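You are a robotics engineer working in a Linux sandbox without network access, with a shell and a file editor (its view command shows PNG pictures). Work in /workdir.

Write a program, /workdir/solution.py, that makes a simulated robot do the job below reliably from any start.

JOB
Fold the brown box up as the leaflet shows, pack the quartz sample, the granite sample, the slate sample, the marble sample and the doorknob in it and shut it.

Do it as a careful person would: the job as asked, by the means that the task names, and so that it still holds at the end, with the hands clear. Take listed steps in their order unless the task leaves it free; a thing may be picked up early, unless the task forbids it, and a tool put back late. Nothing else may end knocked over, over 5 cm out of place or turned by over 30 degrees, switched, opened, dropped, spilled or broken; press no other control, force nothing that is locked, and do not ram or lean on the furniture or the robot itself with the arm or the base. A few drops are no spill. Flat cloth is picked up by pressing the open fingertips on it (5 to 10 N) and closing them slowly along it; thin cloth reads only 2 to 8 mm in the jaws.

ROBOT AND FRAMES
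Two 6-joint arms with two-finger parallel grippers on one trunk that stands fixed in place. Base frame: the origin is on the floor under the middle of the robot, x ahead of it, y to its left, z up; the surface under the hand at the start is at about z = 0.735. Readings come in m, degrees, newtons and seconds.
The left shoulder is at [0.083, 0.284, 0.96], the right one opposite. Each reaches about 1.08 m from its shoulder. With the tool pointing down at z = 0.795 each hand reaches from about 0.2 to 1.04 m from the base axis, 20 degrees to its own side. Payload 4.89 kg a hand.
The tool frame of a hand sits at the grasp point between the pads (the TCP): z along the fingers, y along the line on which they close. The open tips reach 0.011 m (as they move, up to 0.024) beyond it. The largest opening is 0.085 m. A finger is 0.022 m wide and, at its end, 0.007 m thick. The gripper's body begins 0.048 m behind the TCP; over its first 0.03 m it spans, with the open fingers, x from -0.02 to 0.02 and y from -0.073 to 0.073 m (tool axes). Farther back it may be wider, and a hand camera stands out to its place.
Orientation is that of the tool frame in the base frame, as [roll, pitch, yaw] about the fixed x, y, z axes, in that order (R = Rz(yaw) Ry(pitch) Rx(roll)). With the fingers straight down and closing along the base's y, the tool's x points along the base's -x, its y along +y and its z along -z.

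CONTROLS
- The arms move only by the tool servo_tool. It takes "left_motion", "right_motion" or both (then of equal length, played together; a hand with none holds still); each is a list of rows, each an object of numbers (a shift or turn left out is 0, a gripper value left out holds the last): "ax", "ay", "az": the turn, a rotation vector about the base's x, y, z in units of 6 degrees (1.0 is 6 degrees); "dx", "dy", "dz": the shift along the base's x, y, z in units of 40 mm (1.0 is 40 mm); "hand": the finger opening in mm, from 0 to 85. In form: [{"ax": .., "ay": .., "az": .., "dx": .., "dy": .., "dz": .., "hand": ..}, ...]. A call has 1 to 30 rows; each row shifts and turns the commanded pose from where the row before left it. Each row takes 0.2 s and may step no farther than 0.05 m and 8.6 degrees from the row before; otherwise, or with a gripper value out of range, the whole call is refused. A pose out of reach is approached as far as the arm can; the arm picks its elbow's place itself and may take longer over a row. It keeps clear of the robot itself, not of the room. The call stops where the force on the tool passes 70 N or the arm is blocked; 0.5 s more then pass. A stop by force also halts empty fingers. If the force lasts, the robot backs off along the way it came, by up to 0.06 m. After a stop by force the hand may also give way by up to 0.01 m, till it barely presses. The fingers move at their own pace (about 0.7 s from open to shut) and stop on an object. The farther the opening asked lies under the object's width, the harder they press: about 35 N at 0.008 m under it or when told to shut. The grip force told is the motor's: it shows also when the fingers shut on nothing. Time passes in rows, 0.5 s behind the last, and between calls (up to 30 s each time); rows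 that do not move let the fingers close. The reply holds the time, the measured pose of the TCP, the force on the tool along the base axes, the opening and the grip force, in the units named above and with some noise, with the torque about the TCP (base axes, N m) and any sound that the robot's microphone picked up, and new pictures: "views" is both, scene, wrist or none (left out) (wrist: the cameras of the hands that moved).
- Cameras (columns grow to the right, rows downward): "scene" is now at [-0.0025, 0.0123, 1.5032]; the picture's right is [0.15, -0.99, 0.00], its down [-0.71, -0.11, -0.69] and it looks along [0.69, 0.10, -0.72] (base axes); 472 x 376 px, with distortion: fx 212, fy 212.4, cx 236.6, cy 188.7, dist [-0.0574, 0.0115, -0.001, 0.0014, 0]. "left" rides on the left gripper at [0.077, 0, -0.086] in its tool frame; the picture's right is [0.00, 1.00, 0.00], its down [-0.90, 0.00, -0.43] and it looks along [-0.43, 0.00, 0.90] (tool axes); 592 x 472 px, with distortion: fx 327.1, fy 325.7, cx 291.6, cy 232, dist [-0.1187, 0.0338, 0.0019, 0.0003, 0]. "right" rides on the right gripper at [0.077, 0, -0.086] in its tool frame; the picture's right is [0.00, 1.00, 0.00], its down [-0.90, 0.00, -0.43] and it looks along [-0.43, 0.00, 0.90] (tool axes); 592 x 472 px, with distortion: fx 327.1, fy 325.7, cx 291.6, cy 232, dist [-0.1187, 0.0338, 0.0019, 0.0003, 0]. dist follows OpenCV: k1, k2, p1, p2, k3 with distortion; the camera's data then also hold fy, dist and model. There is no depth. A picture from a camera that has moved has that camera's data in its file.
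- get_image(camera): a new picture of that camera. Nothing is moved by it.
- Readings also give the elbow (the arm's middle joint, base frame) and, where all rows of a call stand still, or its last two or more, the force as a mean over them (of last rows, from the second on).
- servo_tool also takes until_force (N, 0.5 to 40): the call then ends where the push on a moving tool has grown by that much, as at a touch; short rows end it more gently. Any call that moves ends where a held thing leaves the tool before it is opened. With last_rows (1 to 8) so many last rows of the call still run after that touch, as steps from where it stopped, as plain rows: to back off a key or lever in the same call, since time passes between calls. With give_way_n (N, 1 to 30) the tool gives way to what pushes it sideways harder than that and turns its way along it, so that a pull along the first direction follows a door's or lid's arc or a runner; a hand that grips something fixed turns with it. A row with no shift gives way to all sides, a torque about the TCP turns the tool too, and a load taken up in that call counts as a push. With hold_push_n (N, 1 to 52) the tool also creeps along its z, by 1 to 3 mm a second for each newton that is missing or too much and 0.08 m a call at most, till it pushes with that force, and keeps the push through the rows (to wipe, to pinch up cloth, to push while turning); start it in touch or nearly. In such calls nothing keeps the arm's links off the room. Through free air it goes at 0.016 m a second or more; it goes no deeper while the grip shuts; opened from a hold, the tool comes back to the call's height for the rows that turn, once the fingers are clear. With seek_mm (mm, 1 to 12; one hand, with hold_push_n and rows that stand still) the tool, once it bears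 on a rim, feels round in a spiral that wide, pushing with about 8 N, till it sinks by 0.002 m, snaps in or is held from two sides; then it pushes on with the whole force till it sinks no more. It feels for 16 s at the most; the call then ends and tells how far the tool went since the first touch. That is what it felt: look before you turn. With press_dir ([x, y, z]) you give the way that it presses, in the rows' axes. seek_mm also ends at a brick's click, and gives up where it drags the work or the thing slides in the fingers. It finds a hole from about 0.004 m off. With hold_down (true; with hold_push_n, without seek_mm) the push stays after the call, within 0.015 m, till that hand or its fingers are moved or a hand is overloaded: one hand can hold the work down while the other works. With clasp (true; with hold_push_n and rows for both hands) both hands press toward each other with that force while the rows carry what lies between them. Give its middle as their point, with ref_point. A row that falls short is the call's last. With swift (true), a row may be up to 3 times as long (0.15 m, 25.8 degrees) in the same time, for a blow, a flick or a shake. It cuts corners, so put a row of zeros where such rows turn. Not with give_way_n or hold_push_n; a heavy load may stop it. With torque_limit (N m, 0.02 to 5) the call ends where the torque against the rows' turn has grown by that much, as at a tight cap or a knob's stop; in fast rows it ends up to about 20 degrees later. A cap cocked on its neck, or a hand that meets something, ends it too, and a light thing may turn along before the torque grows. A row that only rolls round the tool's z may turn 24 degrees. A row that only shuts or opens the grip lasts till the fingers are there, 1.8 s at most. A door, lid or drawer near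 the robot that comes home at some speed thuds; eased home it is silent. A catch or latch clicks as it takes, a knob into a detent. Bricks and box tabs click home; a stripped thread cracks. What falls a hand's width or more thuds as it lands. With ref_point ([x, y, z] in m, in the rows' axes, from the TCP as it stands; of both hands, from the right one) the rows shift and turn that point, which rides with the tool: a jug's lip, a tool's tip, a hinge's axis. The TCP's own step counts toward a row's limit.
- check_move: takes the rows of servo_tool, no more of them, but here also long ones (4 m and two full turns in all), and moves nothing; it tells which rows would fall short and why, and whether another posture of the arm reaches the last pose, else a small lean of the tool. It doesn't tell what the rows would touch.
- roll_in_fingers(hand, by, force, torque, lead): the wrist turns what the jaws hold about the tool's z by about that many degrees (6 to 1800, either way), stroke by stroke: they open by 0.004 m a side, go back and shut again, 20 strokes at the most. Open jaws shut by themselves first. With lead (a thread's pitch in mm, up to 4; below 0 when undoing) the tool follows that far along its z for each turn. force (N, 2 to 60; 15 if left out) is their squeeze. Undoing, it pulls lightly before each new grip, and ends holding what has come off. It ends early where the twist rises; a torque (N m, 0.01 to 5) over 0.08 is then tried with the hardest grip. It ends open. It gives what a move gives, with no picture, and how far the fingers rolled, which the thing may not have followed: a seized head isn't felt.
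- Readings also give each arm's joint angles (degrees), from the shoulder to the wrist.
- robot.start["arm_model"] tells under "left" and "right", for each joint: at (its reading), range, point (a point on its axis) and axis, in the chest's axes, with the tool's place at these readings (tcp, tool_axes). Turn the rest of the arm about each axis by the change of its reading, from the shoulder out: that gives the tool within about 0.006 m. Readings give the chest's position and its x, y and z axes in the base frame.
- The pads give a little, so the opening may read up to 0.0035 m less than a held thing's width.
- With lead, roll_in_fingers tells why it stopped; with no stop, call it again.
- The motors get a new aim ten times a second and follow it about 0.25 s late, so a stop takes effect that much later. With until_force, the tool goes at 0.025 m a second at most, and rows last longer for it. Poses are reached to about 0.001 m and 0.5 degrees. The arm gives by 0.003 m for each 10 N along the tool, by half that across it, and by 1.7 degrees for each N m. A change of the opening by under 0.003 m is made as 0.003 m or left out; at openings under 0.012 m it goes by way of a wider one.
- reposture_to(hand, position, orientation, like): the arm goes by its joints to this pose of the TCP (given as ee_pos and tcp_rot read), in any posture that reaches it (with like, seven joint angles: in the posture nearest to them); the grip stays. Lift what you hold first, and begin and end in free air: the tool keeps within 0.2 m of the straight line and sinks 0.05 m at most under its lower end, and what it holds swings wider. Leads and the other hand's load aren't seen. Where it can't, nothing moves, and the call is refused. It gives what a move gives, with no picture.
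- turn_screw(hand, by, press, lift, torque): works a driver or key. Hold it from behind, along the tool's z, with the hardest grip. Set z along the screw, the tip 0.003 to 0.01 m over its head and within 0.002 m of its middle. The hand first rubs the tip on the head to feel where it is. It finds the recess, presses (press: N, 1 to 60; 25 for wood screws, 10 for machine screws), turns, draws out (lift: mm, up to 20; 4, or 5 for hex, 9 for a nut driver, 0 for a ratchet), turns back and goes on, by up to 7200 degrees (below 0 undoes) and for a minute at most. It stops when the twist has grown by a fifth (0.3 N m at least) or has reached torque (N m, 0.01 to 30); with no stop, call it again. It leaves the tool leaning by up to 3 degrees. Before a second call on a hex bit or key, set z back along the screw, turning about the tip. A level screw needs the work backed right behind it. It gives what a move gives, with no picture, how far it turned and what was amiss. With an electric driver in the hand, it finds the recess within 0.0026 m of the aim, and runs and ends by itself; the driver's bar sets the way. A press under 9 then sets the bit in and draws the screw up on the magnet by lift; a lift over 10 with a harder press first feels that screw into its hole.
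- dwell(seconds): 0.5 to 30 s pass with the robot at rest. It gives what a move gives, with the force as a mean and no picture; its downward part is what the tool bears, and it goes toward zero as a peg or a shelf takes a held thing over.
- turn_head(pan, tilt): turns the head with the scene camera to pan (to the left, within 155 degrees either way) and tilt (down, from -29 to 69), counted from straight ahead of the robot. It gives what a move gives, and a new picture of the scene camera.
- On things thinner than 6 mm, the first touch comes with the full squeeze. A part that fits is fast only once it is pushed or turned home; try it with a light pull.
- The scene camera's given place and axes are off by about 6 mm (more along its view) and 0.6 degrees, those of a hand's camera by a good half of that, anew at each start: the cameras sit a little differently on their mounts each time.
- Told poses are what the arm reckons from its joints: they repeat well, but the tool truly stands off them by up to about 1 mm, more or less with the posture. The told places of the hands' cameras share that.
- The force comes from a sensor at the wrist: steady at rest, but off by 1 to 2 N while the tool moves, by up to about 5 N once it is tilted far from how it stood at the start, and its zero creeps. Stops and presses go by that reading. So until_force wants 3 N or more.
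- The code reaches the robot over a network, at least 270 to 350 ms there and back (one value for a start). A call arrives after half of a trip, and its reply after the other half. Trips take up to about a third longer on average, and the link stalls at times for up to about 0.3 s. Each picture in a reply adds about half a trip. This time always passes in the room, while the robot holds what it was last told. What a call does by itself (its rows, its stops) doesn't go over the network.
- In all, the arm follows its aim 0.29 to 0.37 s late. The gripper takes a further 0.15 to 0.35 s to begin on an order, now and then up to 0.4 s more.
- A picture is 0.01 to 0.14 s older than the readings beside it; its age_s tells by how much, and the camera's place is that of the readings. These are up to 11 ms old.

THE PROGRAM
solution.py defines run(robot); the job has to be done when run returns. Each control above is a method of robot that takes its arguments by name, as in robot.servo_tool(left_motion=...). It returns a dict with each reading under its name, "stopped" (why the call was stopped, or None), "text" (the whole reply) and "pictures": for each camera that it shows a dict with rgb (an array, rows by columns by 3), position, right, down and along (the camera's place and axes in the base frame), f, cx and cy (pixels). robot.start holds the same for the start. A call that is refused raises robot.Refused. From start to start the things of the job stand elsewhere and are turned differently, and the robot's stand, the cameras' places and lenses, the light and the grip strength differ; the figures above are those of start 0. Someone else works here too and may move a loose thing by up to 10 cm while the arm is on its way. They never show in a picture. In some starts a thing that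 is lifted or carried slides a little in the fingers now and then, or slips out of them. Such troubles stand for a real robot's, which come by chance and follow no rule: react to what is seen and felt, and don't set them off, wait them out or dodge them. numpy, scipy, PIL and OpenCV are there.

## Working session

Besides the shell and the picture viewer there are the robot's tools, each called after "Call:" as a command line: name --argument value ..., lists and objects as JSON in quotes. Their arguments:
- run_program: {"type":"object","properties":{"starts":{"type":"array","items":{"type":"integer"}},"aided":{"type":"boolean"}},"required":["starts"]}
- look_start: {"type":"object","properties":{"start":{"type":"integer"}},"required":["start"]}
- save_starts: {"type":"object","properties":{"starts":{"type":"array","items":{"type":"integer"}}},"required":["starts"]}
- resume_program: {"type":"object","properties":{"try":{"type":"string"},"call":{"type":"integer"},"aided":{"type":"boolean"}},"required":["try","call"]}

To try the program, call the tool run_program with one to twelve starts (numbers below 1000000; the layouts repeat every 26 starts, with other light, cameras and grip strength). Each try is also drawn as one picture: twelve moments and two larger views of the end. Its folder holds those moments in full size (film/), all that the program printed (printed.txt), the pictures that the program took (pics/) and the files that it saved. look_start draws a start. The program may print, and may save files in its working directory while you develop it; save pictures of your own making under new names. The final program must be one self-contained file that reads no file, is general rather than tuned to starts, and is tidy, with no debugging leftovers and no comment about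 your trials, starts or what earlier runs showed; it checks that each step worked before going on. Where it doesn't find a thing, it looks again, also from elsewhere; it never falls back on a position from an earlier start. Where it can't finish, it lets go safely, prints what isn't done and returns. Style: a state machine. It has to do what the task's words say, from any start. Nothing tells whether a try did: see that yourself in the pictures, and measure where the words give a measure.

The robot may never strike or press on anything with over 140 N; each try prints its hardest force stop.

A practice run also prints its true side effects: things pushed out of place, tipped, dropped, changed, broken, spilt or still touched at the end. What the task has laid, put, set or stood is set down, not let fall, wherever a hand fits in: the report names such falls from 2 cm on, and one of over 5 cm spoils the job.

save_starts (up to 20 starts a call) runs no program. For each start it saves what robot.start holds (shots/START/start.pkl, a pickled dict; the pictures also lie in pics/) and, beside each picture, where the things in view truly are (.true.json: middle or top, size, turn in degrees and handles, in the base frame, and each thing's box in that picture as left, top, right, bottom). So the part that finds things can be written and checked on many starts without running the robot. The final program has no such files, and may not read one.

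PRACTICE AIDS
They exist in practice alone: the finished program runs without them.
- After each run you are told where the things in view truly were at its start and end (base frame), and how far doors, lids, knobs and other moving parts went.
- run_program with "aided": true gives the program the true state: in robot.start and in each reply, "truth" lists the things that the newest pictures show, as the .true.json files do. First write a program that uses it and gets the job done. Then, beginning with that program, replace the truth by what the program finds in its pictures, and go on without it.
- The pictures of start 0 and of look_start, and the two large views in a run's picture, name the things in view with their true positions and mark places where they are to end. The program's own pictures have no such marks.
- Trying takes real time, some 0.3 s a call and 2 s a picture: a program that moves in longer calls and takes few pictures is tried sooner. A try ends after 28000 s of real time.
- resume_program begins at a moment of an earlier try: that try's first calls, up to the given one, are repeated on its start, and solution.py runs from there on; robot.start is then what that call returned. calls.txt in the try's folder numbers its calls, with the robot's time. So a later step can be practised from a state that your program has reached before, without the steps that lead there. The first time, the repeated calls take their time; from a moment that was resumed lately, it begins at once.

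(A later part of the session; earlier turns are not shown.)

```bash
cd /workdir; sed -n 300,600p dev/src/e_job.py; cat dev/shim.py; cat dev/build.py; cat dev/tr.sh
```

```text
        self.look('right', OVER_FRONT, *SIDES, *FRONT_EARS)
        return 'raise_front' if min(self.angles[name] for name in SIDES) > 87.5 - 1.5 * tries else 'square_sides'

    def raise_front(self):
        with self.attempt():
            if not self.is_placed(3) or self.hands.frame.to_base(LIFT_SPOT)[0] > self.eyes.edge - 5:
                self.drag_box(0, self.goal)
            else:
                self.hold_base()
                raise_front_wall(self.hands, 85)
                self.angles.update({'front wall': 41, 'wall top': 3, 'inner wall': 1})
        self.look('right', OVER_FRONT, *SIDES, *FRONT_EARS, 'front wall')
        return 'roll_front' if self.angles['front wall'] > 34 else 'raise_front'

    def roll_front(self):
        doubled = False
        with self.attempt():
            self.hold_base()
            doubled = 7.5 < roll_front_wall(self.hands) < 11
        if doubled:
            self.angles.update({'front wall': 90, 'wall top': 81, 'inner wall': 98},
                               **dict.fromkeys(SIDES + FRONT_EARS, 90))
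            self.look('right', OVER_FRONT, 'front wall')
        else:
            self.look('right', OVER_FRONT, *SIDES, *FRONT_EARS, 'front wall', 'wall top', 'inner wall')
        return 'lock_front' if doubled and self.angles['front wall'] > 84 else 'roll_front'

    def lock_front(self):
        """Each of the inner wall's two tabs clicks as it drops into its slot."""
        heard = self.hands.heard
        with self.attempt():
            self.hold_base()
            for u in (ROLL_U, 40, -40):
                if heard.count('click') < 2:
                    press_front_wall(self.hands, u, 1 + 3 * self.visits['lock_front'])
        self.look('right', OVER_FRONT, 'front wall')
        if self.angles['front wall'] < 84:
            heard.clear()
            return 'roll_front'
        return 'shift_box' if heard.count('click') >= 2 or self.visits['lock_front'] > 2 else 'lock_front'

    def shift_box(self):
        """Draws the box toward the things by its front wall, so that the right hand can reach the lid."""
        hands = self.hands
        if self.visits['shift_box'] == 1:
            self.find_things(list(THINGS), self.goal_y - 284)
            self.goal_y = min(self.goal_y, max(thing.frame.y for thing in self.things.values()) + 155)
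        pinch = Pose(vec(ROLL_U, WALL_V, 15), DOWN, 30)
        with self.attempt():
            hands.go('right', at_height(pinch, 80), at_height(pinch, 60))
            if not hands.go('right', pinch, touch=8):
                raise Setback('the fingers came down on something')
            hands.go('right', pinch._replace(opening=0), rest=6)
            self.let_go(100)
            hands.frame = self.eyes.frame = self.goal
            hands.go('right', pinch._replace(opening=0), step=12, rest=2)
            hands.go('right', pinch, rest=5)
            hands.rise('right', 90)
        self.let_go(100)
        self.look('left', OVER_BACK, *BACK_EARS)
        return 'fold_back_ears' if self.is_placed(1.5) else 'shift_box'

    def hold_tray(self):
        self.hold('right', Pose(vec(0, 5, 8), leaning(22)))

    def fold_back_ears(self):
        """Folds one ear for each visit."""
        with self.attempt():
            for ear in [name for name in BACK_EARS if self.angles[name] < 84][:1]:
                self.hold_tray()
                self.fold_ear(ear, 174, 92)
        self.look('left', OVER_BACK, *BACK_EARS)
        if not self.is_placed(3):
            self.let_go(100)
            return 'shift_box'
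        return 'raise_back' if min(self.angles[name] for name in BACK_EARS) >= 84 else 'fold_back_ears'

    def raise_back(self):
        with self.attempt():
            self.hold_tray()
            raise_back_wall(self.hands, 97)
            self.hands.rise('left', 150)
            self.angles['back wall'] = 34
        self.look('left', shifted(OVER_LID, v=30, z=50), 'back wall')
        return 'hold_lid' if self.angles['back wall'] > 22 else 'raise_back'

    def hold_lid(self):
        """The right hand presses the lid down on the table; the light tray rocks up behind it."""
        hands, axes = self.hands, leaning(35, 10)
        with self.attempt():
            self.let_go(110)
            hands.move(left=[LEFT_ASIDE], right=[Pose(vec(0, 120, 190), axes)])
            hands.go('right', Pose(vec(0, 175, 140), axes))
            hands.go('right', Pose(vec(0, 190, 60), axes), Pose(vec(0, 190, 10), axes), step=15)
            hands.hold_down('right')
            self.holder = 'right'
        if not self.bears('right'):
            self.look('right', OVER_TRAY, 'back wall')
            return 'hold_lid'
        self.angles['back wall'] = 0
        return self.check_lid()

    def check_lid(self, *names):
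        """Looks at the lid that the right hand holds down and tells what it still needs."""
        if not self.bears('right'):
            self.holder = None
            self.back_off()
            self.look('right', OVER_TRAY, 'back wall')
            return 'hold_lid'
        self.hands.rise('left', 110)
        self.look('left', OVER_LID, *names, panels=LID)
        if min(self.angles[name] for name in WINGS) < 88:
            return 'fold_wings'
        return 'fold_flap' if self.angles['flap'] < 56 else 'free_lid'

    def fold_wings(self):
        """Folds one wing for each visit."""
        hands = self.hands
        name = next(name for name in WINGS if self.angles[name] < 88)
        crease, seconds = crease_of(name), 5 if name in self.bent_to else 2
        with self.attempt():
            hands.go('left', Pose(vec(0, 260, 110) + 110 * crease.out, leaning(yaw=-90), 40))
            if name == 'near wing':
                start = np.clip(self.angles[name] - 15, 0, 50)
                bend_over(hands, crease, reach_of(name), start, 178, seconds, lean=22, opening=40, pinch=4)
            else:
                self.fold_off_table(name, crease, 178, seconds, lean=12, bite=10)
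            self.angles[name], self.bent_to[name] = 98, 178
        return self.check_lid(name)

    def fold_flap(self):
        """The flap is left short of square: pressing on the inner wall, it is what keeps the lid shut."""
        with self.attempt():
            self.fold_off_table('flap', crease_of('flap'), self.next_bend('flap', 130, 66, 150), 0, lean=12, bite=10)
        return self.check_lid('flap')

    def free_lid(self):
        hands, pose = self.hands, self.hands.pose('right')
        with self.attempt():
            hands.go('left', LEFT_ASIDE)
            self.holder = None
            hands.settle('right', shifted(pose, v=-10, z=50), shifted(pose, v=-60, z=130), step=20)
        self.angles['back wall'] = 30
        return 'pack'

    # ---- packing

    def pack(self):
        """Looks into the box and fills the first place that is still free."""
        inside = self.eyes.contents(self.look('right', OVER_TRAY, 'back wall'))
        if len(inside) == len(THINGS):
            return 'swing_lid'
        left_out = [name for name in THINGS if not any(self.lies_at(thing, name) for thing in inside)]
        solid = THINGS[left_out[0]][0]
        alike = [name for name in left_out if THINGS[name][0] is solid]
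        strays = [thing for thing in inside
                  if thing.solid is solid and not any(self.lies_at(thing, name) for name in THINGS)]
        if not strays and alike[0] not in self.things:
            self.find_things(alike, self.eyes.frame.y - 190)
        thing = strays[0] if strays else self.things.pop(next(name for name in alike if name in self.things))
        with self.attempt():
            self.pick(thing)
            self.put(solid, *PLACES[alike[0]])
        return 'pack'

    def lies_at(self, thing, name):
        u, v, _ = self.eyes.frame.from_base(vec(thing.frame.x, thing.frame.y, 0))
        square = thing.solid is KNOB or abs(wrapped(thing.frame.yaw - self.eyes.frame.yaw, 180)) < 15
        return thing.solid is THINGS[name][0] and square and np.abs(vec(u, v) - PLACES[name]).max() < 9

    @staticmethod
    def grip_pose(solid, u, v, floor, yaw, opening):
        axes = leaning(back=18 if solid is KNOB else 10, yaw=yaw)
        return Pose(vec(u, v, floor + 6) + 7 * axes[:, 2] * (1, 1, 0), axes, opening)

    def pick(self, thing):
        hands, solid = self.hands, thing.solid

        def grip():
            u, v, _ = hands.frame.from_base(vec(thing.frame.x, thing.frame.y, 0))
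            yaw = 0 if solid is KNOB else wrapped(thing.frame.yaw - hands.frame.yaw, 180)
            return self.grip_pose(solid, u, v, thing.floor, yaw, solid.width + 18)

        above = grip()._replace(tip=grip().tip - 105 * grip().axes[:, 2])
        thing = self.eyes.closer(self.view('right', above), thing)
        if thing is None:
            raise Setback('the thing is no longer where it was')
        hands.go('right', shifted(grip(), z=28))
        if not hands.go('right', grip(), touch=6) and hands.pose('right').tip[2] > thing.floor + 11:
            raise Setback('the fingers came down on something')
        if abs(hands.grip('right', solid.width - 10) - solid.width) > 4:
            hands.grip('right', solid.width + 18)
            raise Setback('the thing is not in the grip')

    def set_down(self, pose, lowest):
        """Lowers the held thing until it touches; returns where the hand then is."""
        self.hands.go('right', at_height(pose, lowest), step=3, touch=4)
        return self.hands.pose('right')

    def put(self, solid, u, v):
        hands, width = self.hands, solid.width
        start = hands.pose('right')
        goal = self.grip_pose(solid, u, max(v, LOWEST_V), CARD, 90 if solid is KNOB else 0, start.opening)
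        path = [at_height(start, 66)]
        if start.tip[1] < -135:
            path = [at_height(start, 42), goal._replace(tip=vec((start.tip[0] + u) / 2, -135, 66))]
        hands.go('right', *path, at_height(goal, 66), shifted(goal, z=13), step=20, carrying=True)
        if hands.opening('right') < width - 5:
            hands.grip('right', width + 8)
            raise Setback('the thing slipped out of the fingers')
        hands.go('right', self.set_down(goal, 3)._replace(opening=width + 8), rest=4)
        if v < LOWEST_V:
            hands.go('right', at_height(hands.pose('right'), 17), rest=1)
            hands.grip('right', width - 10)
            lifted = shifted(hands.pose('right'), z=3)
            moved = shifted(lifted, v=v - LOWEST_V)
            hands.go('right', lifted, moved, step=6)
            hands.go('right', self.set_down(moved, 12)._replace(opening=width + 6), rest=4)
        hands.go('right', at_height(hands.pose('right'), 85), step=20)

    # ---- shutting

    def swing_lid(self):
        aside = Pose(vec(15, -170, 200), leaning(25))
        with self.attempt():
            self.hands.go('right', aside)
            swing_lid_over(self.hands, self.angles['back wall'])
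            self.angles.update({'back wall': 51, 'lid': 34})
        self.look('right', aside, 'back wall', 'lid')
        return 'shut_lid' if self.angles['back wall'] + self.angles['lid'] > 65 else 'swing_lid'

    def lid_is_shut(self):
        self.angles.update({'back wall': 88, 'lid': 92, 'flap': 87})
        self.look('right', OVER_TRAY, 'lid')
        return self.angles['back wall'] + self.angles['lid'] > 175

    def shut_lid(self):
        with self.attempt():
            tuck_lid(self.hands)
            press_lid(self.hands)
        self.hands.go('left', Pose(vec(0, 260, 170), leaning(-15), 70))
        return 'slide_back' if self.lid_is_shut() else 'shut_lid'

    def slide_back(self):
        """Pushes the shut box by its near side until it stands wholly on the table."""
        hands = self.hands
        push = Pose(vec(-78 - FINGER_HALF_WIDTH, 0, 16), leaning(back=15), 85)
        travel = self.eyes.edge + 90 - hands.frame.x
        with self.attempt():
            hands.go('right', shifted(push, u=-20, z=70), shifted(push, u=-20))
            hands.go('right', shifted(push, u=travel), step=8)
            hands.go('right', shifted(push, u=travel - 20), shifted(push, u=travel - 20, z=70))
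            hands.frame = self.eyes.frame = hands.frame._replace(x=hands.frame.x + travel)
        if not self.lid_is_shut():
            return 'shut_lid'
        return 'done' if hands.frame.x > self.eyes.edge + 77 else 'slide_back'


def run(robot):
    Job(robot).run()


# ================= DEV SHIM (never in the final program) =================
import pickle, io, copy, time
from PIL import Image
TRUE_NAME = {'near side': 'left side', 'far side': 'right side', 'near front ear': 'left front ear', 'far front ear': 'right front ear',
             'near back ear': 'left back ear', 'far back ear': 'right back ear', 'near wing': 'left lid wing', 'far wing': 'right lid wing',
             'flap': 'lid flap', **{k: k for k in ('front wall', 'wall top', 'inner wall', 'back wall', 'lid')}}
SHORT = dict(zip(TRUE_NAME, 'ns fs nfe ffe nbe fbe nw fw fl F T I B lid'.split()))
PIVOT = {'back wall': (0, 81.6), 'front wall': (0, -81.6), 'near side': (-76.5, 0), 'far side': (76.5, 0), 'lid': (0, 129.7), 'flap': (0, 282.8),
         'near wing': (-72, 206.4), 'far wing': (72, 206.4)}
class D: truth = {}; new = {}; ang = {}; state = ''; n = 0; job = None; trace = None; log = None; last = None
def note(reply):
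    if 'truth' in reply:
        D.new = {t['name']: t for t in reply['truth']}; D.truth.update(D.new)
        for k, v in TRUE_NAME.items():
            if 'brown box ' + v in D.new: D.ang[k] = D.new['brown box ' + v]['now']
def true_frame(lid_only=False):
    A, B = [], []
    for k, p in PIVOT.items():
        t = D.new.get('brown box ' + TRUE_NAME[k])
        on_lid = k in ('lid', 'flap', 'near wing', 'far wing')
        if t is None or (lid_only and not on_lid and k != 'back wall'): continue
        if not lid_only and on_lid and (abs(D.ang.get('back wall', 0)) > 2 or abs(D.ang.get('lid', 0)) > 2): continue
        A.append(p); B.append(np.array(t['pivot'][:2]) * 1000)
    if not lid_only and 'brown box' in D.new: A.append((0, 0)); B.append(np.array(D.new['brown box']['centre'][:2]) * 1000)
    if len(A) < 2: return None
    A, B = np.array(A, float), np.array(B); a, b = A - A.mean(0), B - B.mean(0)
    yaw = np.degrees(np.arctan2((a[:, 0] * b[:, 1] - a[:, 1] * b[:, 0]).sum(), (a * b).sum()))
    c = B.mean(0) - turned(Z, yaw)[:2, :2] @ A.mean(0)
    return Frame(c[0], c[1], yaw)
def angs(names=None): return ' '.join(f"{SHORT[k]}={D.new['brown box ' + v]['now']:.0f}" for k, v in TRUE_NAME.items() if 'brown box ' + v in D.new and (k in names if names else abs(D.new['brown box ' + v]['now']) > 3))
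def tr(*a):
    if D.trace is None: D.trace = open('trace.txt', 'w')
    print(*a, file=D.trace, flush=True)
def rec(kind, views, **k):
    if FAKE: return
    if D.log is None: D.log = open('log.pkl', 'wb')
    pickle.dump(dict(kind=kind, state=D.state, n=D.n, views=[v.raw for v in views], truth=D.new, all_truth=dict(D.truth), ang=dict(D.ang), **k), D.log); D.log.flush()
_call = Hands.call
def call(self, control, **a):
    r = _call(self, control, **a); D.n += 1; note(r); D.last = r
    extra = [l.replace('the held thing left the tool; the commanded pose is now the measured one','LEFT')[:200] for l in r['text'].split('\n') if l and not l.startswith(('clock', 'left_', 'right_', 'chest', 'head', 'truth', 'pictures', 'left joints', 'right joints'))]
    hs = [h for h in HANDS if h + '_motion' in a]; f = true_frame()
    with np.printoptions(suppress=True, precision=1):
        tr(f"#{D.n} t{r['clock']:.0f} {D.state} {control[:5]}", *[f"{h[0].upper()}{self.frame.from_base(self.tcp(h)[0] + finger_reach(self.opening(h)) * self.tcp(h)[1][:, 2])} f{self.force(h)} w{self.opening(h):.1f}{'g' * int(self.grips(h))}" for h in hs],
           '|', angs(), '' if f is None else f"b{self.frame.from_base(vec(f.x, f.y, TABLE_Z))[:2]} {f.yaw - self.frame.yaw:.1f}", *extra)
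    return r
Hands.call = call
class Cam:
    def __init__(self, robot): self.robot = robot
    def get_image(self, **k):
        r = self.robot.get_image(**k); D.n += 1; note(r); return r
_picture = Hands.picture
def picture(self, hand):
    robot, self.robot, n0 = self.robot, Cam(self.robot), D.n
    try: D.pic = self.robot.get_image(camera=hand)['pictures'][hand] if FAKE else _picture(self, hand)
    finally: self.robot = robot
    tr(f'#{D.n} picture x{D.n - n0} {hand} |', angs())
    return D.pic
Hands.picture = picture
_view = View.__init__
def view_init(self, hand, picture, opening, mount):
    if FAKE: return
    _view(self, hand, picture, opening, mount); r = D.job.hands.reply
    p = dict(picture); b = io.BytesIO(); Image.fromarray(np.rint(p['rgb']).astype(np.uint8)).save(b, 'PNG', compress_level=1); p['rgb'] = b.getvalue()
    self.raw = dict(hand=hand, picture=p, reply={k: v for k, v in r.items() if k not in ('pictures', 'truth', 'text', 'arm_model')}, truth=D.new)
View.__init__ = view_init
def plain(x):
    if isinstance(x, Thing): return dict(solid=x.solid.width, frame=tuple(map(float, x.frame)), floor=x.floor, fit=float(x.fit), look=list(map(float, x.look)))
    if isinstance(x, dict): return {k: plain(v) for k, v in x.items()}
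    if isinstance(x, list): return [plain(v) for v in x]
    if isinstance(x, View): return None
    return x
def show(t, name=''):
    c = [(np.hypot(*(1000 * np.array(v['centre'][:2]) - t.frame[:2])), k) for k, v in D.truth.items() if k in THINGS]
    err = f"{min(c)[1][:3]}{np.array(t.frame[:2]) - 1000 * np.array(D.truth[min(c)[1]]['centre'][:2])}" if c else ''
    return f"{name[:3]}:{np.array(t.frame)} z{t.floor:.0f} f{t.fit:.2f} {err};"
RealEyes = Eyes
def spy(kind):
    def f(self, *a):
        pre = dict(frame=self.frame and tuple(self.frame), angles=dict(self.angles), edge=self.edge, mounts=copy.deepcopy(self.mounts)); t0 = time.process_time()
        out = getattr(RealEyes, kind)(self, *a)
        if FAKE: return out
        tf = true_frame(kind == 'track' and a[2] is LID); views = a[0] if kind == 'calibrate' else [a[0]]
        rec(kind, views, pre=pre, args=[tuple(x) if isinstance(x, (dict, tuple)) and not isinstance(x, Thing) else plain(x) for x in a[1:]], frame=self.frame and tuple(self.frame), angles=dict(self.angles), true_frame=tf and tuple(tf), out=plain(out), fit=self.fit)
        with np.printoptions(suppress=True, precision=1):
            if kind == 'things': txt = ' '.join(show(t) for t in out)
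            elif kind == 'contents': txt = ' '.join(f"{self.frame.from_base(vec(*t.frame[:2], 0))[:2]} {wrapped(t.frame.yaw - self.frame.yaw, 180):.0f} f{t.fit:.2f};" for t in out)
            elif kind == 'closer': txt = out and show(out)
            elif kind == 'find_edge': txt = f'{out} {self.edge}'
            elif kind == 'cloth_on_blank': txt = f"{out} {[v['centre'] for k, v in D.truth.items() if 'shirt' in k]}"
            else:
                tru = lambda k: f"{D.new['brown box ' + TRUE_NAME[k]]['now']:.0f}" if 'brown box ' + TRUE_NAME[k] in D.new else '?'
                txt = f"{out} f{self.fit:.2f} {self.frame and np.array(self.frame)} err{tf and self.frame and np.array(self.frame) - tf} " + (' '.join(f'{SHORT[k]} {self.angles[k]:.0f}/{tru(k)}' for k in a[1]) if kind == 'track' else '')
            tr('   EYES', kind, txt, f'cpu {time.process_time() - t0:.1f}')
        return out
    return f
Eyes = type('Eyes', (RealEyes,), {k: spy(k) for k in ('find_blank', 'find_edge', 'cloth_on_blank', 'calibrate', 'track', 'things', 'contents', 'closer')})
class Stop(BaseException): pass
_print = print
def print(*a, **k):
    _print(*a, **k)
    if 'file' not in k and not FAKE: tr('PRINT', *a)
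def wrap(name):
    f = getattr(Job, name)
    def g(self):
        D.state = name
        if name == STOP_AT: raise Stop
        if not FAKE:
            e = self.eyes
            tr(f'== {name} n={D.n} SNAP', repr(dict(state=name, holder=self.holder, edge=e.edge and float(e.edge), goal_y=self.goal_y and float(self.goal_y), cloth=None if self.cloth is None else list(map(float, self.cloth)), frame=tuple(map(float, self.hands.frame)),
               angles={k: round(float(v), 1) for k, v in e.angles.items()}, things=plain(self.things), bent_to={k: float(v) for k, v in self.bent_to.items()}, visits=dict(self.visits), heard=self.hands.heard,
               told={k: float(v) for k, v in self.hands.told_opening.items()}, mounts={k: list(map(float, v)) for k, v in e.mounts.items()})))
        nxt = f(self)
        if VERBOSE: print(f"#{D.n} {name}->{nxt} t{self.hands.reply['clock']:.0f}", angs())
        return nxt
    setattr(Job, name, g)
for _n in Job.STEPS: wrap(_n)
USUAL = dict(pack=6, place_blank=2, fold_front_ears=2, fold_back_ears=2, fold_wings=2)
def run(robot):
    note(robot.start)
    job = D.job = Job(robot)
    if SNAP:
        job.state = SNAP['state']; D.n = SNAP.get('n', 0); job.holder = SNAP['holder']; job.eyes.edge = SNAP['edge']; job.goal_y = SNAP['goal_y']; job.cloth = SNAP['cloth']; job.hands.frame = job.eyes.frame = Frame(*SNAP['frame']); job.eyes.angles.update(SNAP['angles'])
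        job.things = {k: Thing(THINGS[k][0], Frame(*v['frame']), v['floor'], v['fit'], np.array(v['look'])) for k, v in SNAP['things'].items()}; job.bent_to = SNAP['bent_to']; job.visits.update(SNAP['visits']); job.visits[job.state] -= 1
        job.hands.told_opening.update(SNAP['told']); job.hands.heard += SNAP['heard']; job.eyes.mounts = {k: np.array(v) for k, v in SNAP['mounts'].items()}
    job.STEPS = {k: k for k in Job.STEPS}
    try: job.run()
    except Stop: pass
    print('END', f"t{job.hands.reply['clock']:.0f}", f'n{D.n}', angs(), {k: v for k, v in job.visits.items() if v > USUAL.get(k, 1)})
"""build.py [final] [truth=0/1] [stop=state] [verbose=1] [snap=RUN:n] [out=path]"""
import sys,glob,json,re,ast
o=dict(a.split('=',1) if '=' in a else (a,'1') for a in sys.argv[1:])
src=''.join(open(f).read() for f in sorted(glob.glob('/workdir/dev/src/*.py')))
if 'final' not in o:
    snap=None
    if 'snap' in o:
        r,n=o['snap'].split(':')
        for l in open(glob.glob(f'/workdir/runs/{r}*/trace.txt')[0]):
            if l.startswith('==') and f' n={n} ' in l: snap=eval(l.split('SNAP',1)[1]); snap['n']=int(n)
        assert snap
    src+=f"\n\nFAKE={int(o.get('fake',0))}; STOP_AT={o.get('stop')!r}; VERBOSE={int(o.get('verbose',0))}; SNAP={snap!r}\n"+open('/workdir/dev/shim.py').read()
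    if 'extra' in o: src+='\n'+open(o['extra']).read()
open(o.get('out','/workdir/solution.py'),'w').write(src)
#!/bin/bash
# tr.sh RUN from to  : trace lines of calls from..to
grep -v "SNAP" /workdir/runs/$1*/trace.txt | awk -v a=$2 -v b=$3 '/^#/{n=substr($1,2)+0} n>=a&&n<=b' | sed 's/ servo / /; s/array//g; s/  */ /g; s/\[ /[/g' | cut -c1-${4:-170}
```

```bash
cd /workdir; grep -v SNAP runs/037_start0/trace.txt | grep -E "EYES|PRINT" | cut -c1-200; grep "==" runs/037_start0/trace.txt | cut -c1-30 | tr '\n' ' '
```

```text
   EYES calibrate True f0.37 [673.6 247.5  -3.5] err[-0.5 -0.8 -0. ]  cpu 0.6
   EYES find_blank True f0.37 [673.6 247.5  -3.5] err[-0.5 -0.8 -0. ]  cpu 1.4
   EYES find_edge True 549.9939078038035 cpu 0.0
   EYES things :[836.1 -61.5   0. ] z8 f0.35 doo[ 4.1 -4.5]; :[671.3 -95.3  -0.5] z8 f0.35 qua[ 1.3 -4.3]; :[758.5 -96.1  -0.2] z8 f0.31 sla[ 2.5 -5.1]; :[671.4 -26.8  -0.1] z8 f0.25 gra[ 1.4 -3.8]; :
   EYES calibrate True f0.38 [672.9 248.   -3.5] err[-1.1 -0.4 -0. ]  cpu 0.6
   EYES find_blank True f0.38 [672.9 248.   -3.5] err[-1.1 -0.4 -0. ]  cpu 1.2
   EYES find_edge True 549.9939078038035 cpu 0.0
   EYES cloth_on_blank None [] cpu 0.0
   EYES calibrate True f0.31 [599.5 224.2  -1.6] err[-0.7 -0.4  0.1]  cpu 0.7
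   EYES find_blank True f0.31 [599.5 224.2  -1.6] err[-0.7 -0.4  0.1]  cpu 1.3
   EYES find_edge True 549.0335629960089 cpu 0.0
   EYES cloth_on_blank None [] cpu 0.0
   EYES calibrate True f0.30 [600.2 224.7  -2.1] err[ 0.1  0.1 -0.5]  cpu 3.1
   EYES find_edge True 552.8164386819235 cpu 0.0
   EYES track True f0.23 [599.9 227.3  -1.2] err[ 0.1  1.9 -0.3] fs 87/87 cpu 0.5
   EYES track True f0.27 [602.2 225.4  -1.1] err[ 0.4 -0.  -0.6] ns 90/90 fs 88/87 nfe -24/? ffe -21/-22 cpu 2.0
   EYES track True f0.27 [602.2 225.5  -1.1] err[ 0.4 -0.1 -0.6] ns 83/83 fs 88/87 nfe 81/81 ffe -22/? cpu 2.1
   EYES track True f0.28 [602.4 225.4  -1.2] err[ 0.6 -0.2 -0.6] ns 83/83 fs 82/81 nfe 80/81 ffe 81/82 cpu 1.9
   EYES track True f0.26 [603.3 225.5  -1. ] err[ 0.7 -0.1 -0.5] ns 90/90 fs 90/89 nfe 81/81 ffe 81/82 cpu 2.0
   EYES track True f0.25 [603.  225.6  -1. ] err[ 0.3  0.1 -0.5] ns 85/85 fs 86/85 nfe 80/81 ffe 81/82 F 40/41 cpu 2.3
   EYES track False f0.08 [603.  225.6  -1. ] err[ 0.3  0.1 -0.5] F 90/? cpu 1.8
   EYES track False f0.10 [603.  225.6  -1. ] err[ 0.3  0.1 -0.5] F 90/? cpu 1.7
   EYES track False f0.10 [603.  225.6  -1. ] err[ 0.3  0.1 -0.5] F 90/? cpu 1.7
PRINT Could not roll_front: the box is not to be seen.
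PRINT Not done: roll_front; lock_front; shift_box; fold_back_ears; raise_back; hold_lid; fold_wings; fold_flap; free_lid; pack; swing_lid; shut_lid; slide_back.
PRINT END t259 n95 ns=88 fs=88 nfe=86 ffe=86 nbe=-24 fbe=-22 F=52 I=66 {}
== survey n=0 SNAP {'state': ' == place_blank n=3 SNAP {'stat == place_blank n=10 SNAP {'sta == calibrate n=13 SNAP {'state == fold_far_side n=22 SNAP {'s == fold_near_side n=38 SNAP {' == fold_front_ears n=48 SNAP { == fold_front_ears n=54 SNAP { == square_sides n=60 SNAP {'st == raise_front n=70 SNAP {'sta == roll_front n=75 SNAP {'stat 
```

```bash
cd /workdir; for s in 14 19 21; do echo start $s; grep -v SNAP runs/037_start$s/trace.txt | grep -E "EYES track|PRINT" | cut -c1-170; done
```

```text
start 14
   EYES track True f0.23 [751.9 160.2  -0.9] err[ 1.3  1.2 -0. ] fs 86/86 cpu 0.5
   EYES track True f0.20 [754.7 158.7  -0.8] err[ 1.4 -0.6 -0.1] ns 90/90 fs 87/86 nfe -26/? ffe -17/-18 cpu 2.0
   EYES track True f0.21 [754.5 158.9  -0.8] err[ 1.2 -0.4 -0.1] ns 84/84 fs 87/86 nfe 79/80 ffe -17/? cpu 2.0
   EYES track True f0.22 [754.7 158.8  -0.9] err[ 1.5 -0.4 -0.1] ns 84/84 fs 81/80 nfe 79/80 ffe 82/82 cpu 1.8
   EYES track True f0.22 [756.4 158.9  -0.4] err[ 1.8 -0.6 -0.1] ns 91/91 fs 90/88 nfe 79/80 ffe 82/82 cpu 1.9
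   EYES track True f0.21 [756.1 159.1  -0.4] err[ 1.5 -0.5 -0.1] ns 85/84 fs 86/85 nfe 79/80 ffe 82/82 F 40/41 cpu 2.1
   EYES track True f0.20 [755.3 158.9  -0.4] err[ 0.7 -0.7 -0.1] F 89/90 cpu 0.5
   EYES track True f0.21 [755.8 159.   -0.4] err[ 1.2 -0.6 -0. ] F 89/90 cpu 0.6
   EYES track True f0.19 [748.2  74.2   0.1] err[ 1.4  1.8 -0.1] nbe -26/? fbe -18/-18 cpu 1.3
   EYES track True f0.20 [749.4  74.4  -0.1] err[ 1.6  1.6 -0.1] nbe 91/91 fbe -18/? cpu 1.2
   EYES track True f0.20 [749.7  74.6  -0.3] err[ 1.4  1.7 -0.2] nbe 91/91 fbe 93/92 cpu 1.3
   EYES track True f0.16 [749.9  73.1  -0.5] err[ 1.2 -0.3 -0.1] B 32/? cpu 0.6
   EYES track True f0.28 [750.1  76.6  -0.5] err[ 1.5  3.  -0. ]  cpu 0.1
   EYES track True f0.30 [751.4  76.9  -0.6] err[2.2 3.4 0. ] nw 99/99 cpu 0.3
   EYES track True f0.27 [752.   77.1  -0.4] err[2.4 2.9 0. ] fw 98/96 cpu 0.3
   EYES track True f0.22 [752.1  76.5  -0.5] err[2.5 2.3 0. ] fl 62/62 cpu 0.4
   EYES track True f0.21 [750.2  72.   -0.8] err[ 1.  -0.9 -0. ] B 26/? cpu 0.6
   EYES track True f0.20 [750.5  71.9  -0.8] err[ 1.  -1.  -0.3] B 26/? cpu 0.6
   EYES track True f0.21 [750.7  71.2  -1. ] err[ 1.2 -0.9 -0.1] B 26/? cpu 0.6
   EYES track True f0.22 [750.7  71.3  -0.9] err[ 1.2 -0.6 -0.1] B 26/? cpu 0.6
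   EYES track True f0.22 [750.9  71.1  -1. ] err[ 1.3 -0.8 -0.1] B 26/? cpu 0.6
   EYES track True f0.22 [751.1  71.2  -1. ] err[ 1.5 -0.7 -0.1] B 26/? cpu 0.6
   EYES track True f0.23 [751.1  71.5  -1.1] err[ 1.3 -0.6 -0.3] B 51/52 lid 35/34 cpu 1.6
   EYES track True f0.24 [750.4  66.8  -0.9] err[ 1.2 -1.1 -0.2] lid 93/90 cpu 1.2
   EYES track True f0.25 [792.   65.6  -0.9] err[ 0.8 -1.2 -0.2] lid 93/91 cpu 1.2
PRINT The box is folded, packed and shut.
PRINT END t712 n332 fs=89 nfe=90 ffe=90 fw=96 fl=90 F=90 T=78 I=101 lid=91 {}
start 19
   EYES track True f0.34 [698.5 272.5   0.9] err[-0.1  0.3  0.3] fs 89/89 cpu 0.5
   EYES track True f0.29 [700.3 274.5   1.3] err[-1.1  2.   0.3] ns 90/90 fs 89/89 nfe -24/? ffe -30/-30 cpu 2.0
   EYES track True f0.28 [702.  275.    1.9] err[-0.9  1.8  0.3] ns 82/82 fs 89/89 nfe 83/83 ffe -31/? cpu 2.0
   EYES track True f0.27 [701.9 275.    1.8] err[-1.2  1.7  0.2] ns 82/82 fs 83/83 nfe 83/83 ffe 83/83 cpu 2.0
   EYES track True f0.30 [702.1 274.9   1.5] err[-0.6  1.9  0.3] ns 90/90 fs 92/92 nfe 83/83 ffe 83/83 cpu 2.0
   EYES track True f0.28 [695.8 271.7   0.6] err[-1.6  2.4  0.2] ns 90/? fs 91/? nfe 82/83 ffe 82/83 F 2/? cpu 2.2
   EYES track True f0.26 [698.3 272.1   0.7] err[-1.1  1.7  0.2] ns 87/87 fs 87/87 nfe 83/83 ffe 83/83 F 42/43 cpu 2.2
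   EYES track True f0.18 [696.  274.   -0.1] err[-3.8  3.2 -0. ] ns 93/90 fs 87/90 nfe 6/87 ffe -63/88 F 82/? T 18/? I 5/46 cpu 2.7
   EYES track True f0.27 [699.9 276.3   0.3] err[-0.9  3.5  0.3] F 87/90 cpu 0.7
   EYES track True f0.25 [699.9 275.5   0.4] err[-0.9  2.9  0.2] F 88/90 cpu 0.7
   EYES track True f0.29 [696.  177.    0.2] err[-0.4  1.2  0.4] nbe -25/? fbe -32/-30 cpu 1.3
   EYES track True f0.28 [696.2 177.7  -0.2] err[-1.4  1.3  0.1] nbe 97/93 fbe -32/? cpu 1.2
   EYES track True f0.28 [697.1 177.7  -0.5] err[-1.3  1.1 -0.1] nbe 97/93 fbe 94/91 cpu 1.2
   EYES track True f0.24 [698.6 178.3  -0.5] err[-0.2  1.4  0.2] B 34/? cpu 0.6
   EYES track True f0.37 [698.9 177.9  -0.4] err[0.2 0.5 0.2]  cpu 0.1
   EYES track True f0.33 [699.9 178.2  -0.3] err[0.7 0.8 0.3] nw 100/99 cpu 0.4
   EYES track True f0.33 [700.1 178.1  -0.3] err[0.7 0.7 0.4] fw 97/96 cpu 0.3
   EYES track True f0.24 [700.5 180.6  -0.2] err[1.5 3.1 0.6] fl 69/64 cpu 0.3
   EYES track True f0.26 [697.6 179.1  -0.7] err[-1.7  3.   0.1] B 26/? cpu 0.5
   EYES track True f0.26 [697.8 179.1  -0.7] err[-1.5  2.9  0.1] B 27/? cpu 0.7
   EYES track True f0.25 [697.8 179.3  -0.7] err[-1.5  3.2  0.1] B 27/? cpu 0.6
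   EYES track True f0.25 [697.7 179.2  -0.7] err[-1.6  3.1  0.1] B 26/? cpu 0.7
   EYES track True f0.26 [697.7 179.3  -0.7] err[-1.6  3.2  0.1] B 27/? cpu 0.7
   EYES track True f0.27 [697.9 179.2  -0.7] err[-1.4  3.1  0.1] B 26/? cpu 0.6
   EYES track True f0.27 [697.4 179.   -0.7] err[-1.8  2.7 -0.2] B 50/51 lid 35/34 cpu 1.6
   EYES track True f0.24 [698.5 182.8  -0.2] err[-1.3  3.   0.4] lid 92/91 cpu 1.1
   EYES track True f0.24 [736.9 182.8   0. ] err[-1.2  2.9  0.1] lid 92/91 cpu 1.2
PRINT The box is folded, packed and shut.
PRINT END t798 n390 fs=91 nfe=90 ffe=90 fw=96 fl=89 F=90 T=82 I=98 lid=91 {'place_blank': 3, 'raise_front': 2, 'roll_front': 2}
start 21
   EYES track True f0.35 [750.9 167.8   0.3] err[-0.5  0.4 -0.1] fs 89/89 cpu 0.5
   EYES track True f0.29 [753.4 168.2   0.5] err[-0.3  1.1 -0.2] ns 89/89 fs 89/89 nfe -20/? ffe -31/-31 cpu 1.9
   EYES track True f0.30 [753.3 168.3   0.5] err[-0.4  1.1 -0.2] ns 83/83 fs 89/89 nfe 82/82 ffe -31/? cpu 2.0
   EYES track True f0.30 [753.5 168.3   0.5] err[-0.8  1.1 -0.2] ns 83/83 fs 83/84 nfe 82/82 ffe 82/82 cpu 1.9
   EYES track True f0.30 [753.4 168.    0.1] err[-0.2  1.  -0.1] ns 89/89 fs 92/92 nfe 82/82 ffe 82/82 cpu 1.9
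   EYES track True f0.30 [753.4 167.9   0.2] err[-0.9  0.7 -0.3] ns 85/85 fs 86/86 nfe 82/82 ffe 82/83 F 42/42 cpu 2.2
   EYES track True f0.28 [753.7 168.    0.1] err[-0.7  0.6 -0.2] F 90/90 cpu 0.6
   EYES track True f0.28 [753.9 168.4   0.1] err[-0.5  1.  -0.2] F 89/90 cpu 0.6
   EYES track True f0.26 [744.8  69.8  -0. ] err[-1.   0.4 -0.2] nbe -21/? fbe -33/-31 cpu 1.3
   EYES track True f0.25 [745.7  70.1  -0.3] err[-1.1  0.3 -0.3] nbe 96/92 fbe -33/? cpu 1.3
   EYES track True f0.26 [746.   69.9  -0.5] err[-1.2 -0.  -0.5] nbe 96/92 fbe 96/92 cpu 1.2
   EYES track True f0.24 [745.8  71.2  -0.7] err[-1.8  1.3 -0.5] B 34/? cpu 0.6
   EYES track True f0.31 [746.3  70.5  -0.6] err[-1.5  0.1 -0.3]  cpu 0.1
   EYES track True f0.34 [747.3  70.5  -0.7] err[-1.2 -0.1 -0.3] nw 99/99 cpu 0.4
   EYES track True f0.31 [747.4  70.8  -0.6] err[-1.   0.1 -0.2] fw 97/96 cpu 0.3
   EYES track True f0.27 [747.1  70.6  -0.8] err[-1.3 -0.  -0.4] fl 67/65 cpu 0.3
   EYES track True f0.28 [747.   70.8  -0.9] err[-0.7  1.1 -0.5] B 26/? cpu 0.6
   EYES track True f0.27 [747.   70.9  -1. ] err[-0.7  1.3 -0.6] B 26/? cpu 0.6
   EYES track True f0.28 [746.9  71.   -1. ] err[-0.8  1.4 -0.6] B 26/? cpu 0.6
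   EYES track True f0.29 [747.   71.   -0.9] err[-0.7  1.4 -0.5] B 26/? cpu 0.6
   EYES track True f0.29 [747.   70.8  -0.9] err[-0.7  1.2 -0.5] B 26/? cpu 0.5
   EYES track True f0.30 [746.8  70.8  -0.9] err[-0.8  1.1 -0.5] B 26/? cpu 0.6
   EYES track True f0.31 [747.1  70.4  -1. ] err[-0.7  0.8 -0.5] B 49/51 lid 38/34 cpu 1.8
   EYES track True f0.34 [747.2  70.4  -0.9] err[-1.5 -0.4 -0.4] lid 92/91 cpu 1.3
   EYES track True f0.34 [786.7  69.8  -1.1] err[-1.   0.  -0.5] lid 92/91 cpu 1.2
PRINT The box is folded, packed and shut.
PRINT END t674 n267 fs=90 nfe=90 ffe=90 fw=96 fl=89 F=90 T=81 I=98 lid=91 {}
```

```bash
cd /workdir; dev/tr.sh 037_start0 72 95 220; echo; grep "==" runs/037_start19/trace.txt | cut -c1-30 | tr '\n' ' '
```

```text
#72 t205 raise_front R[-65. -97.6 76.9] f[0.4 -1. 1.6] w0.0 | ns=85 fs=85 nfe=89 nbe=-24 fbe=-22 F=85 T=5 I=4 b[-0.7 0.1] 0.6
#73 t208 raise_front R[-100.4 -154.9 86.7] f[-0.2 -0.2 2. ] w0.0 | ns=85 fs=85 nfe=81 ffe=82 nbe=-24 fbe=-22 b[-0.7 0.1] 0.6
#74 t211 raise_front R[16.2 -100.6 185.8] f[0.3 -0.2 -0.7] w0.0 | ns=85 fs=85 nfe=81 ffe=82 nbe=-24 fbe=-22 F=41 b[-0.7 0. ] 0.5
#75 picture x1 right | ns=85 fs=85 nfe=81 ffe=82 nbe=-24 fbe=-22 F=41
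 EYES track True f0.25 [603. 225.6 -1. ] err[0.3 0.1 -0.5] ns 85/85 fs 86/85 nfe 80/81 ffe 81/82 F 40/41 cpu 2.3
#76 t217 roll_front R[-13.2 -169.3 36.6] f[1.4 -1.4 0.8] w45.6 | ns=85 fs=85 nfe=82 nbe=-24 fbe=-22 F=47 b[-0.4 -0. ] 0.6
#77 t220 roll_front R[-12.7 -70.5 57.5] f[0.2 -4.2 3.3] w46.5 | ns=83 fs=84 nfe=101 ffe=101 fbe=-22 F=92 T=30 I=13 b[-0.4 -0. ] 0.6
#78 t222 roll_front R[-12.6 -67.8 48.3] f[2.3 -3. 3. ] w45.9 | ns=83 fs=83 nfe=101 ffe=101 fbe=-22 F=92 T=52 I=12 b[-0.4 -0. ] 0.6
#79 t224 roll_front R[-12.5 -64.3 42.1] f[1.6 -4.4 5.8] w46.5 | ns=84 fs=84 nfe=101 ffe=101 fbe=-22 F=91 T=58 I=27 b[-0.4 -0. ] 0.6
#80 t226 roll_front R[-12.6 -61.8 34.6] f[1.4 -0.9 6.3] w47.6 | ns=85 fs=85 nfe=95 ffe=95 fbe=-22 F=91 T=53 I=58 b[-0.4 -0. ] 0.6
#81 t229 roll_front R[-12.5 -64.8 27.5] f[-0.3 0.8 2.6] w36.7 | ns=86 fs=86 nfe=93 ffe=93 fbe=-22 F=90 T=53 I=78 b[-0.4 -0. ] 0.6
#82 t230 roll_front R[-13. -65.7 25.7] f[1.1 -0.6 2.7] w36.4 | ns=86 fs=86 nfe=92 ffe=92 fbe=-22 F=89 T=55 I=76 b[-0.4 -0. ] 0.6 stopped in row 1 (right hand): LEFT
#83 t232 roll_front R[-14.6 -65.2 5.8] f[3.3 -0.7 2. ] w37.2 | ns=86 fs=86 nfe=90 ffe=90 fbe=-22 F=89 T=57 I=86 b[-0.4 -0. ] 0.6
#84 t234 roll_front R[-14.4 -71. 4.2] f[5.1 1.2 -0.4] w24.9 | ns=87 fs=87 nfe=90 ffe=90 fbe=-22 F=89 T=53 I=107 b[-0.4 -0. ] 0.6
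#85 t237 roll_front R[-14.4 -78.1 3.8] f[1.7 -3. 0.1] w9.5g | ns=88 fs=88 nfe=90 ffe=90 fbe=-22 F=90 T=59 I=120 b[-0.4 -0. ] 0.6
#86 t239 roll_front R[-14. -77. 4.1] f[0.1 1.8 -0.5] w30.5 | ns=88 fs=88 nfe=90 ffe=90 fbe=-22 F=89 T=51 I=112 b[-0.4 -0. ] 0.6
#87 t241 roll_front R[-13.8 -76.5 69.7] f[1.1 -0.3 -1.4] w30.5 | ns=88 fs=88 nfe=86 ffe=86 fbe=-22 F=52 T=32 I=66 b[-0.4 -0. ] 0.6
#88 t243 roll_front R[15.2 -99.8 184.8] f[0.1 -0.5 -0.2] w0.0 | ns=88 fs=88 nfe=86 ffe=86 nbe=-24 fbe=-22 I=66 b[-0.3 -0.1] 0.5
#89 picture x1 right | ns=88 fs=88 nfe=86 ffe=86 nbe=-24 fbe=-22 I=66
 EYES track False f0.08 [603. 225.6 -1. ] err[0.3 0.1 -0.5] F 90/? cpu 1.8
#90 t247 roll_front R[14.9 -100.2 255.1] f[0.7 -0.6 -1.1] w0.0 | ns=88 fs=88 nfe=86 ffe=86 nbe=-24 fbe=-22 I=66 b[-0.3 -0.1] 0.5
#91 picture x1 right | ns=88 fs=88 nfe=86 ffe=86 nbe=-24 fbe=-22 I=66
 EYES track False f0.10 [603. 225.6 -1. ] err[0.3 0.1 -0.5] F 90/? cpu 1.7
#92 t252 roll_front R[-15.4 -149.7 224.8] f[1.2 0.1 -0.1] w0.0 | ns=88 fs=88 nfe=86 ffe=86 nbe=-24 fbe=-22 I=66 b[-0.3 -0.1] 0.5
#93 picture x1 right | ns=88 fs=88 nfe=86 ffe=86 nbe=-24 fbe=-22 I=66
 EYES track False f0.10 [603. 225.6 -1. ] err[0.3 0.1 -0.5] F 90/? cpu 1.7
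#94 t257 roll_front L[9.3 43.7 113.4] f[0.9 1.7 0.3] w0.0 | ns=88 fs=88 nfe=86 ffe=86 nbe=-24 fbe=-22 F=52 I=66 b[-0.6 0.2] 0.4
#95 t259 roll_front R[-14.7 -148.8 224. ] f[1. 0.4 0. ] w0.0 | ns=88 fs=88 nfe=86 ffe=86 nbe=-24 fbe=-22 F=52 I=66 b[-0.6 0.2] 0.4
PRINT Could not roll_front: the box is not to be seen.
PRINT Not done: roll_front; lock_front; shift_box; fold_back_ears; raise_back; hold_lid; fold_wings; fold_flap; free_lid; pack; swing_lid; shut_lid; slide_back.
PRINT END t259 n95 ns=88 fs=88 nfe=86 ffe=86 nbe=-24 fbe=-22 F=52 I=66 {}

== survey n=0 SNAP {'state': ' == place_blank n=6 SNAP {'stat == place_blank n=14 SNAP {'sta == place_blank n=22 SNAP {'sta == calibrate n=26 SNAP {'state == fold_far_side n=40 SNAP {'s == fold_near_side n=57 SNAP {' == fold_front_ears n=70 SNAP { == fold_front_ears n=79 SNAP { == square_sides n=88 SNAP {'st == raise_front n=101 SNAP {'st == raise_front n=110 SNAP {'st == roll_front n=120 SNAP {'sta == roll_front n=137 SNAP {'sta == lock_front n=154 SNAP {'sta == shift_box n=162 SNAP {'stat == fold_back_ears n=177 SNAP { == fold_back_ears n=186 SNAP { == raise_back n=194 SNAP {'sta == hold_lid n=201 SNAP {'state == fold_wings n=211 SNAP {'sta == fold_wings n=222 SNAP {'sta == fold_flap n=239 SNAP {'stat == free_lid n=254 SNAP {'state == pack n=256 SNAP {'state': ' == pack n=278 SNAP {'state': ' == pack n=299 SNAP {'state': ' == pack n=316 SNAP {'state': ' == pack n=333 SNAP {'state': ' == pack n=349 SNAP {'state': ' == swing_lid n=354 SNAP {'stat == shut_lid n=364 SNAP {'state == slide_back n=382 SNAP {'sta 
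```

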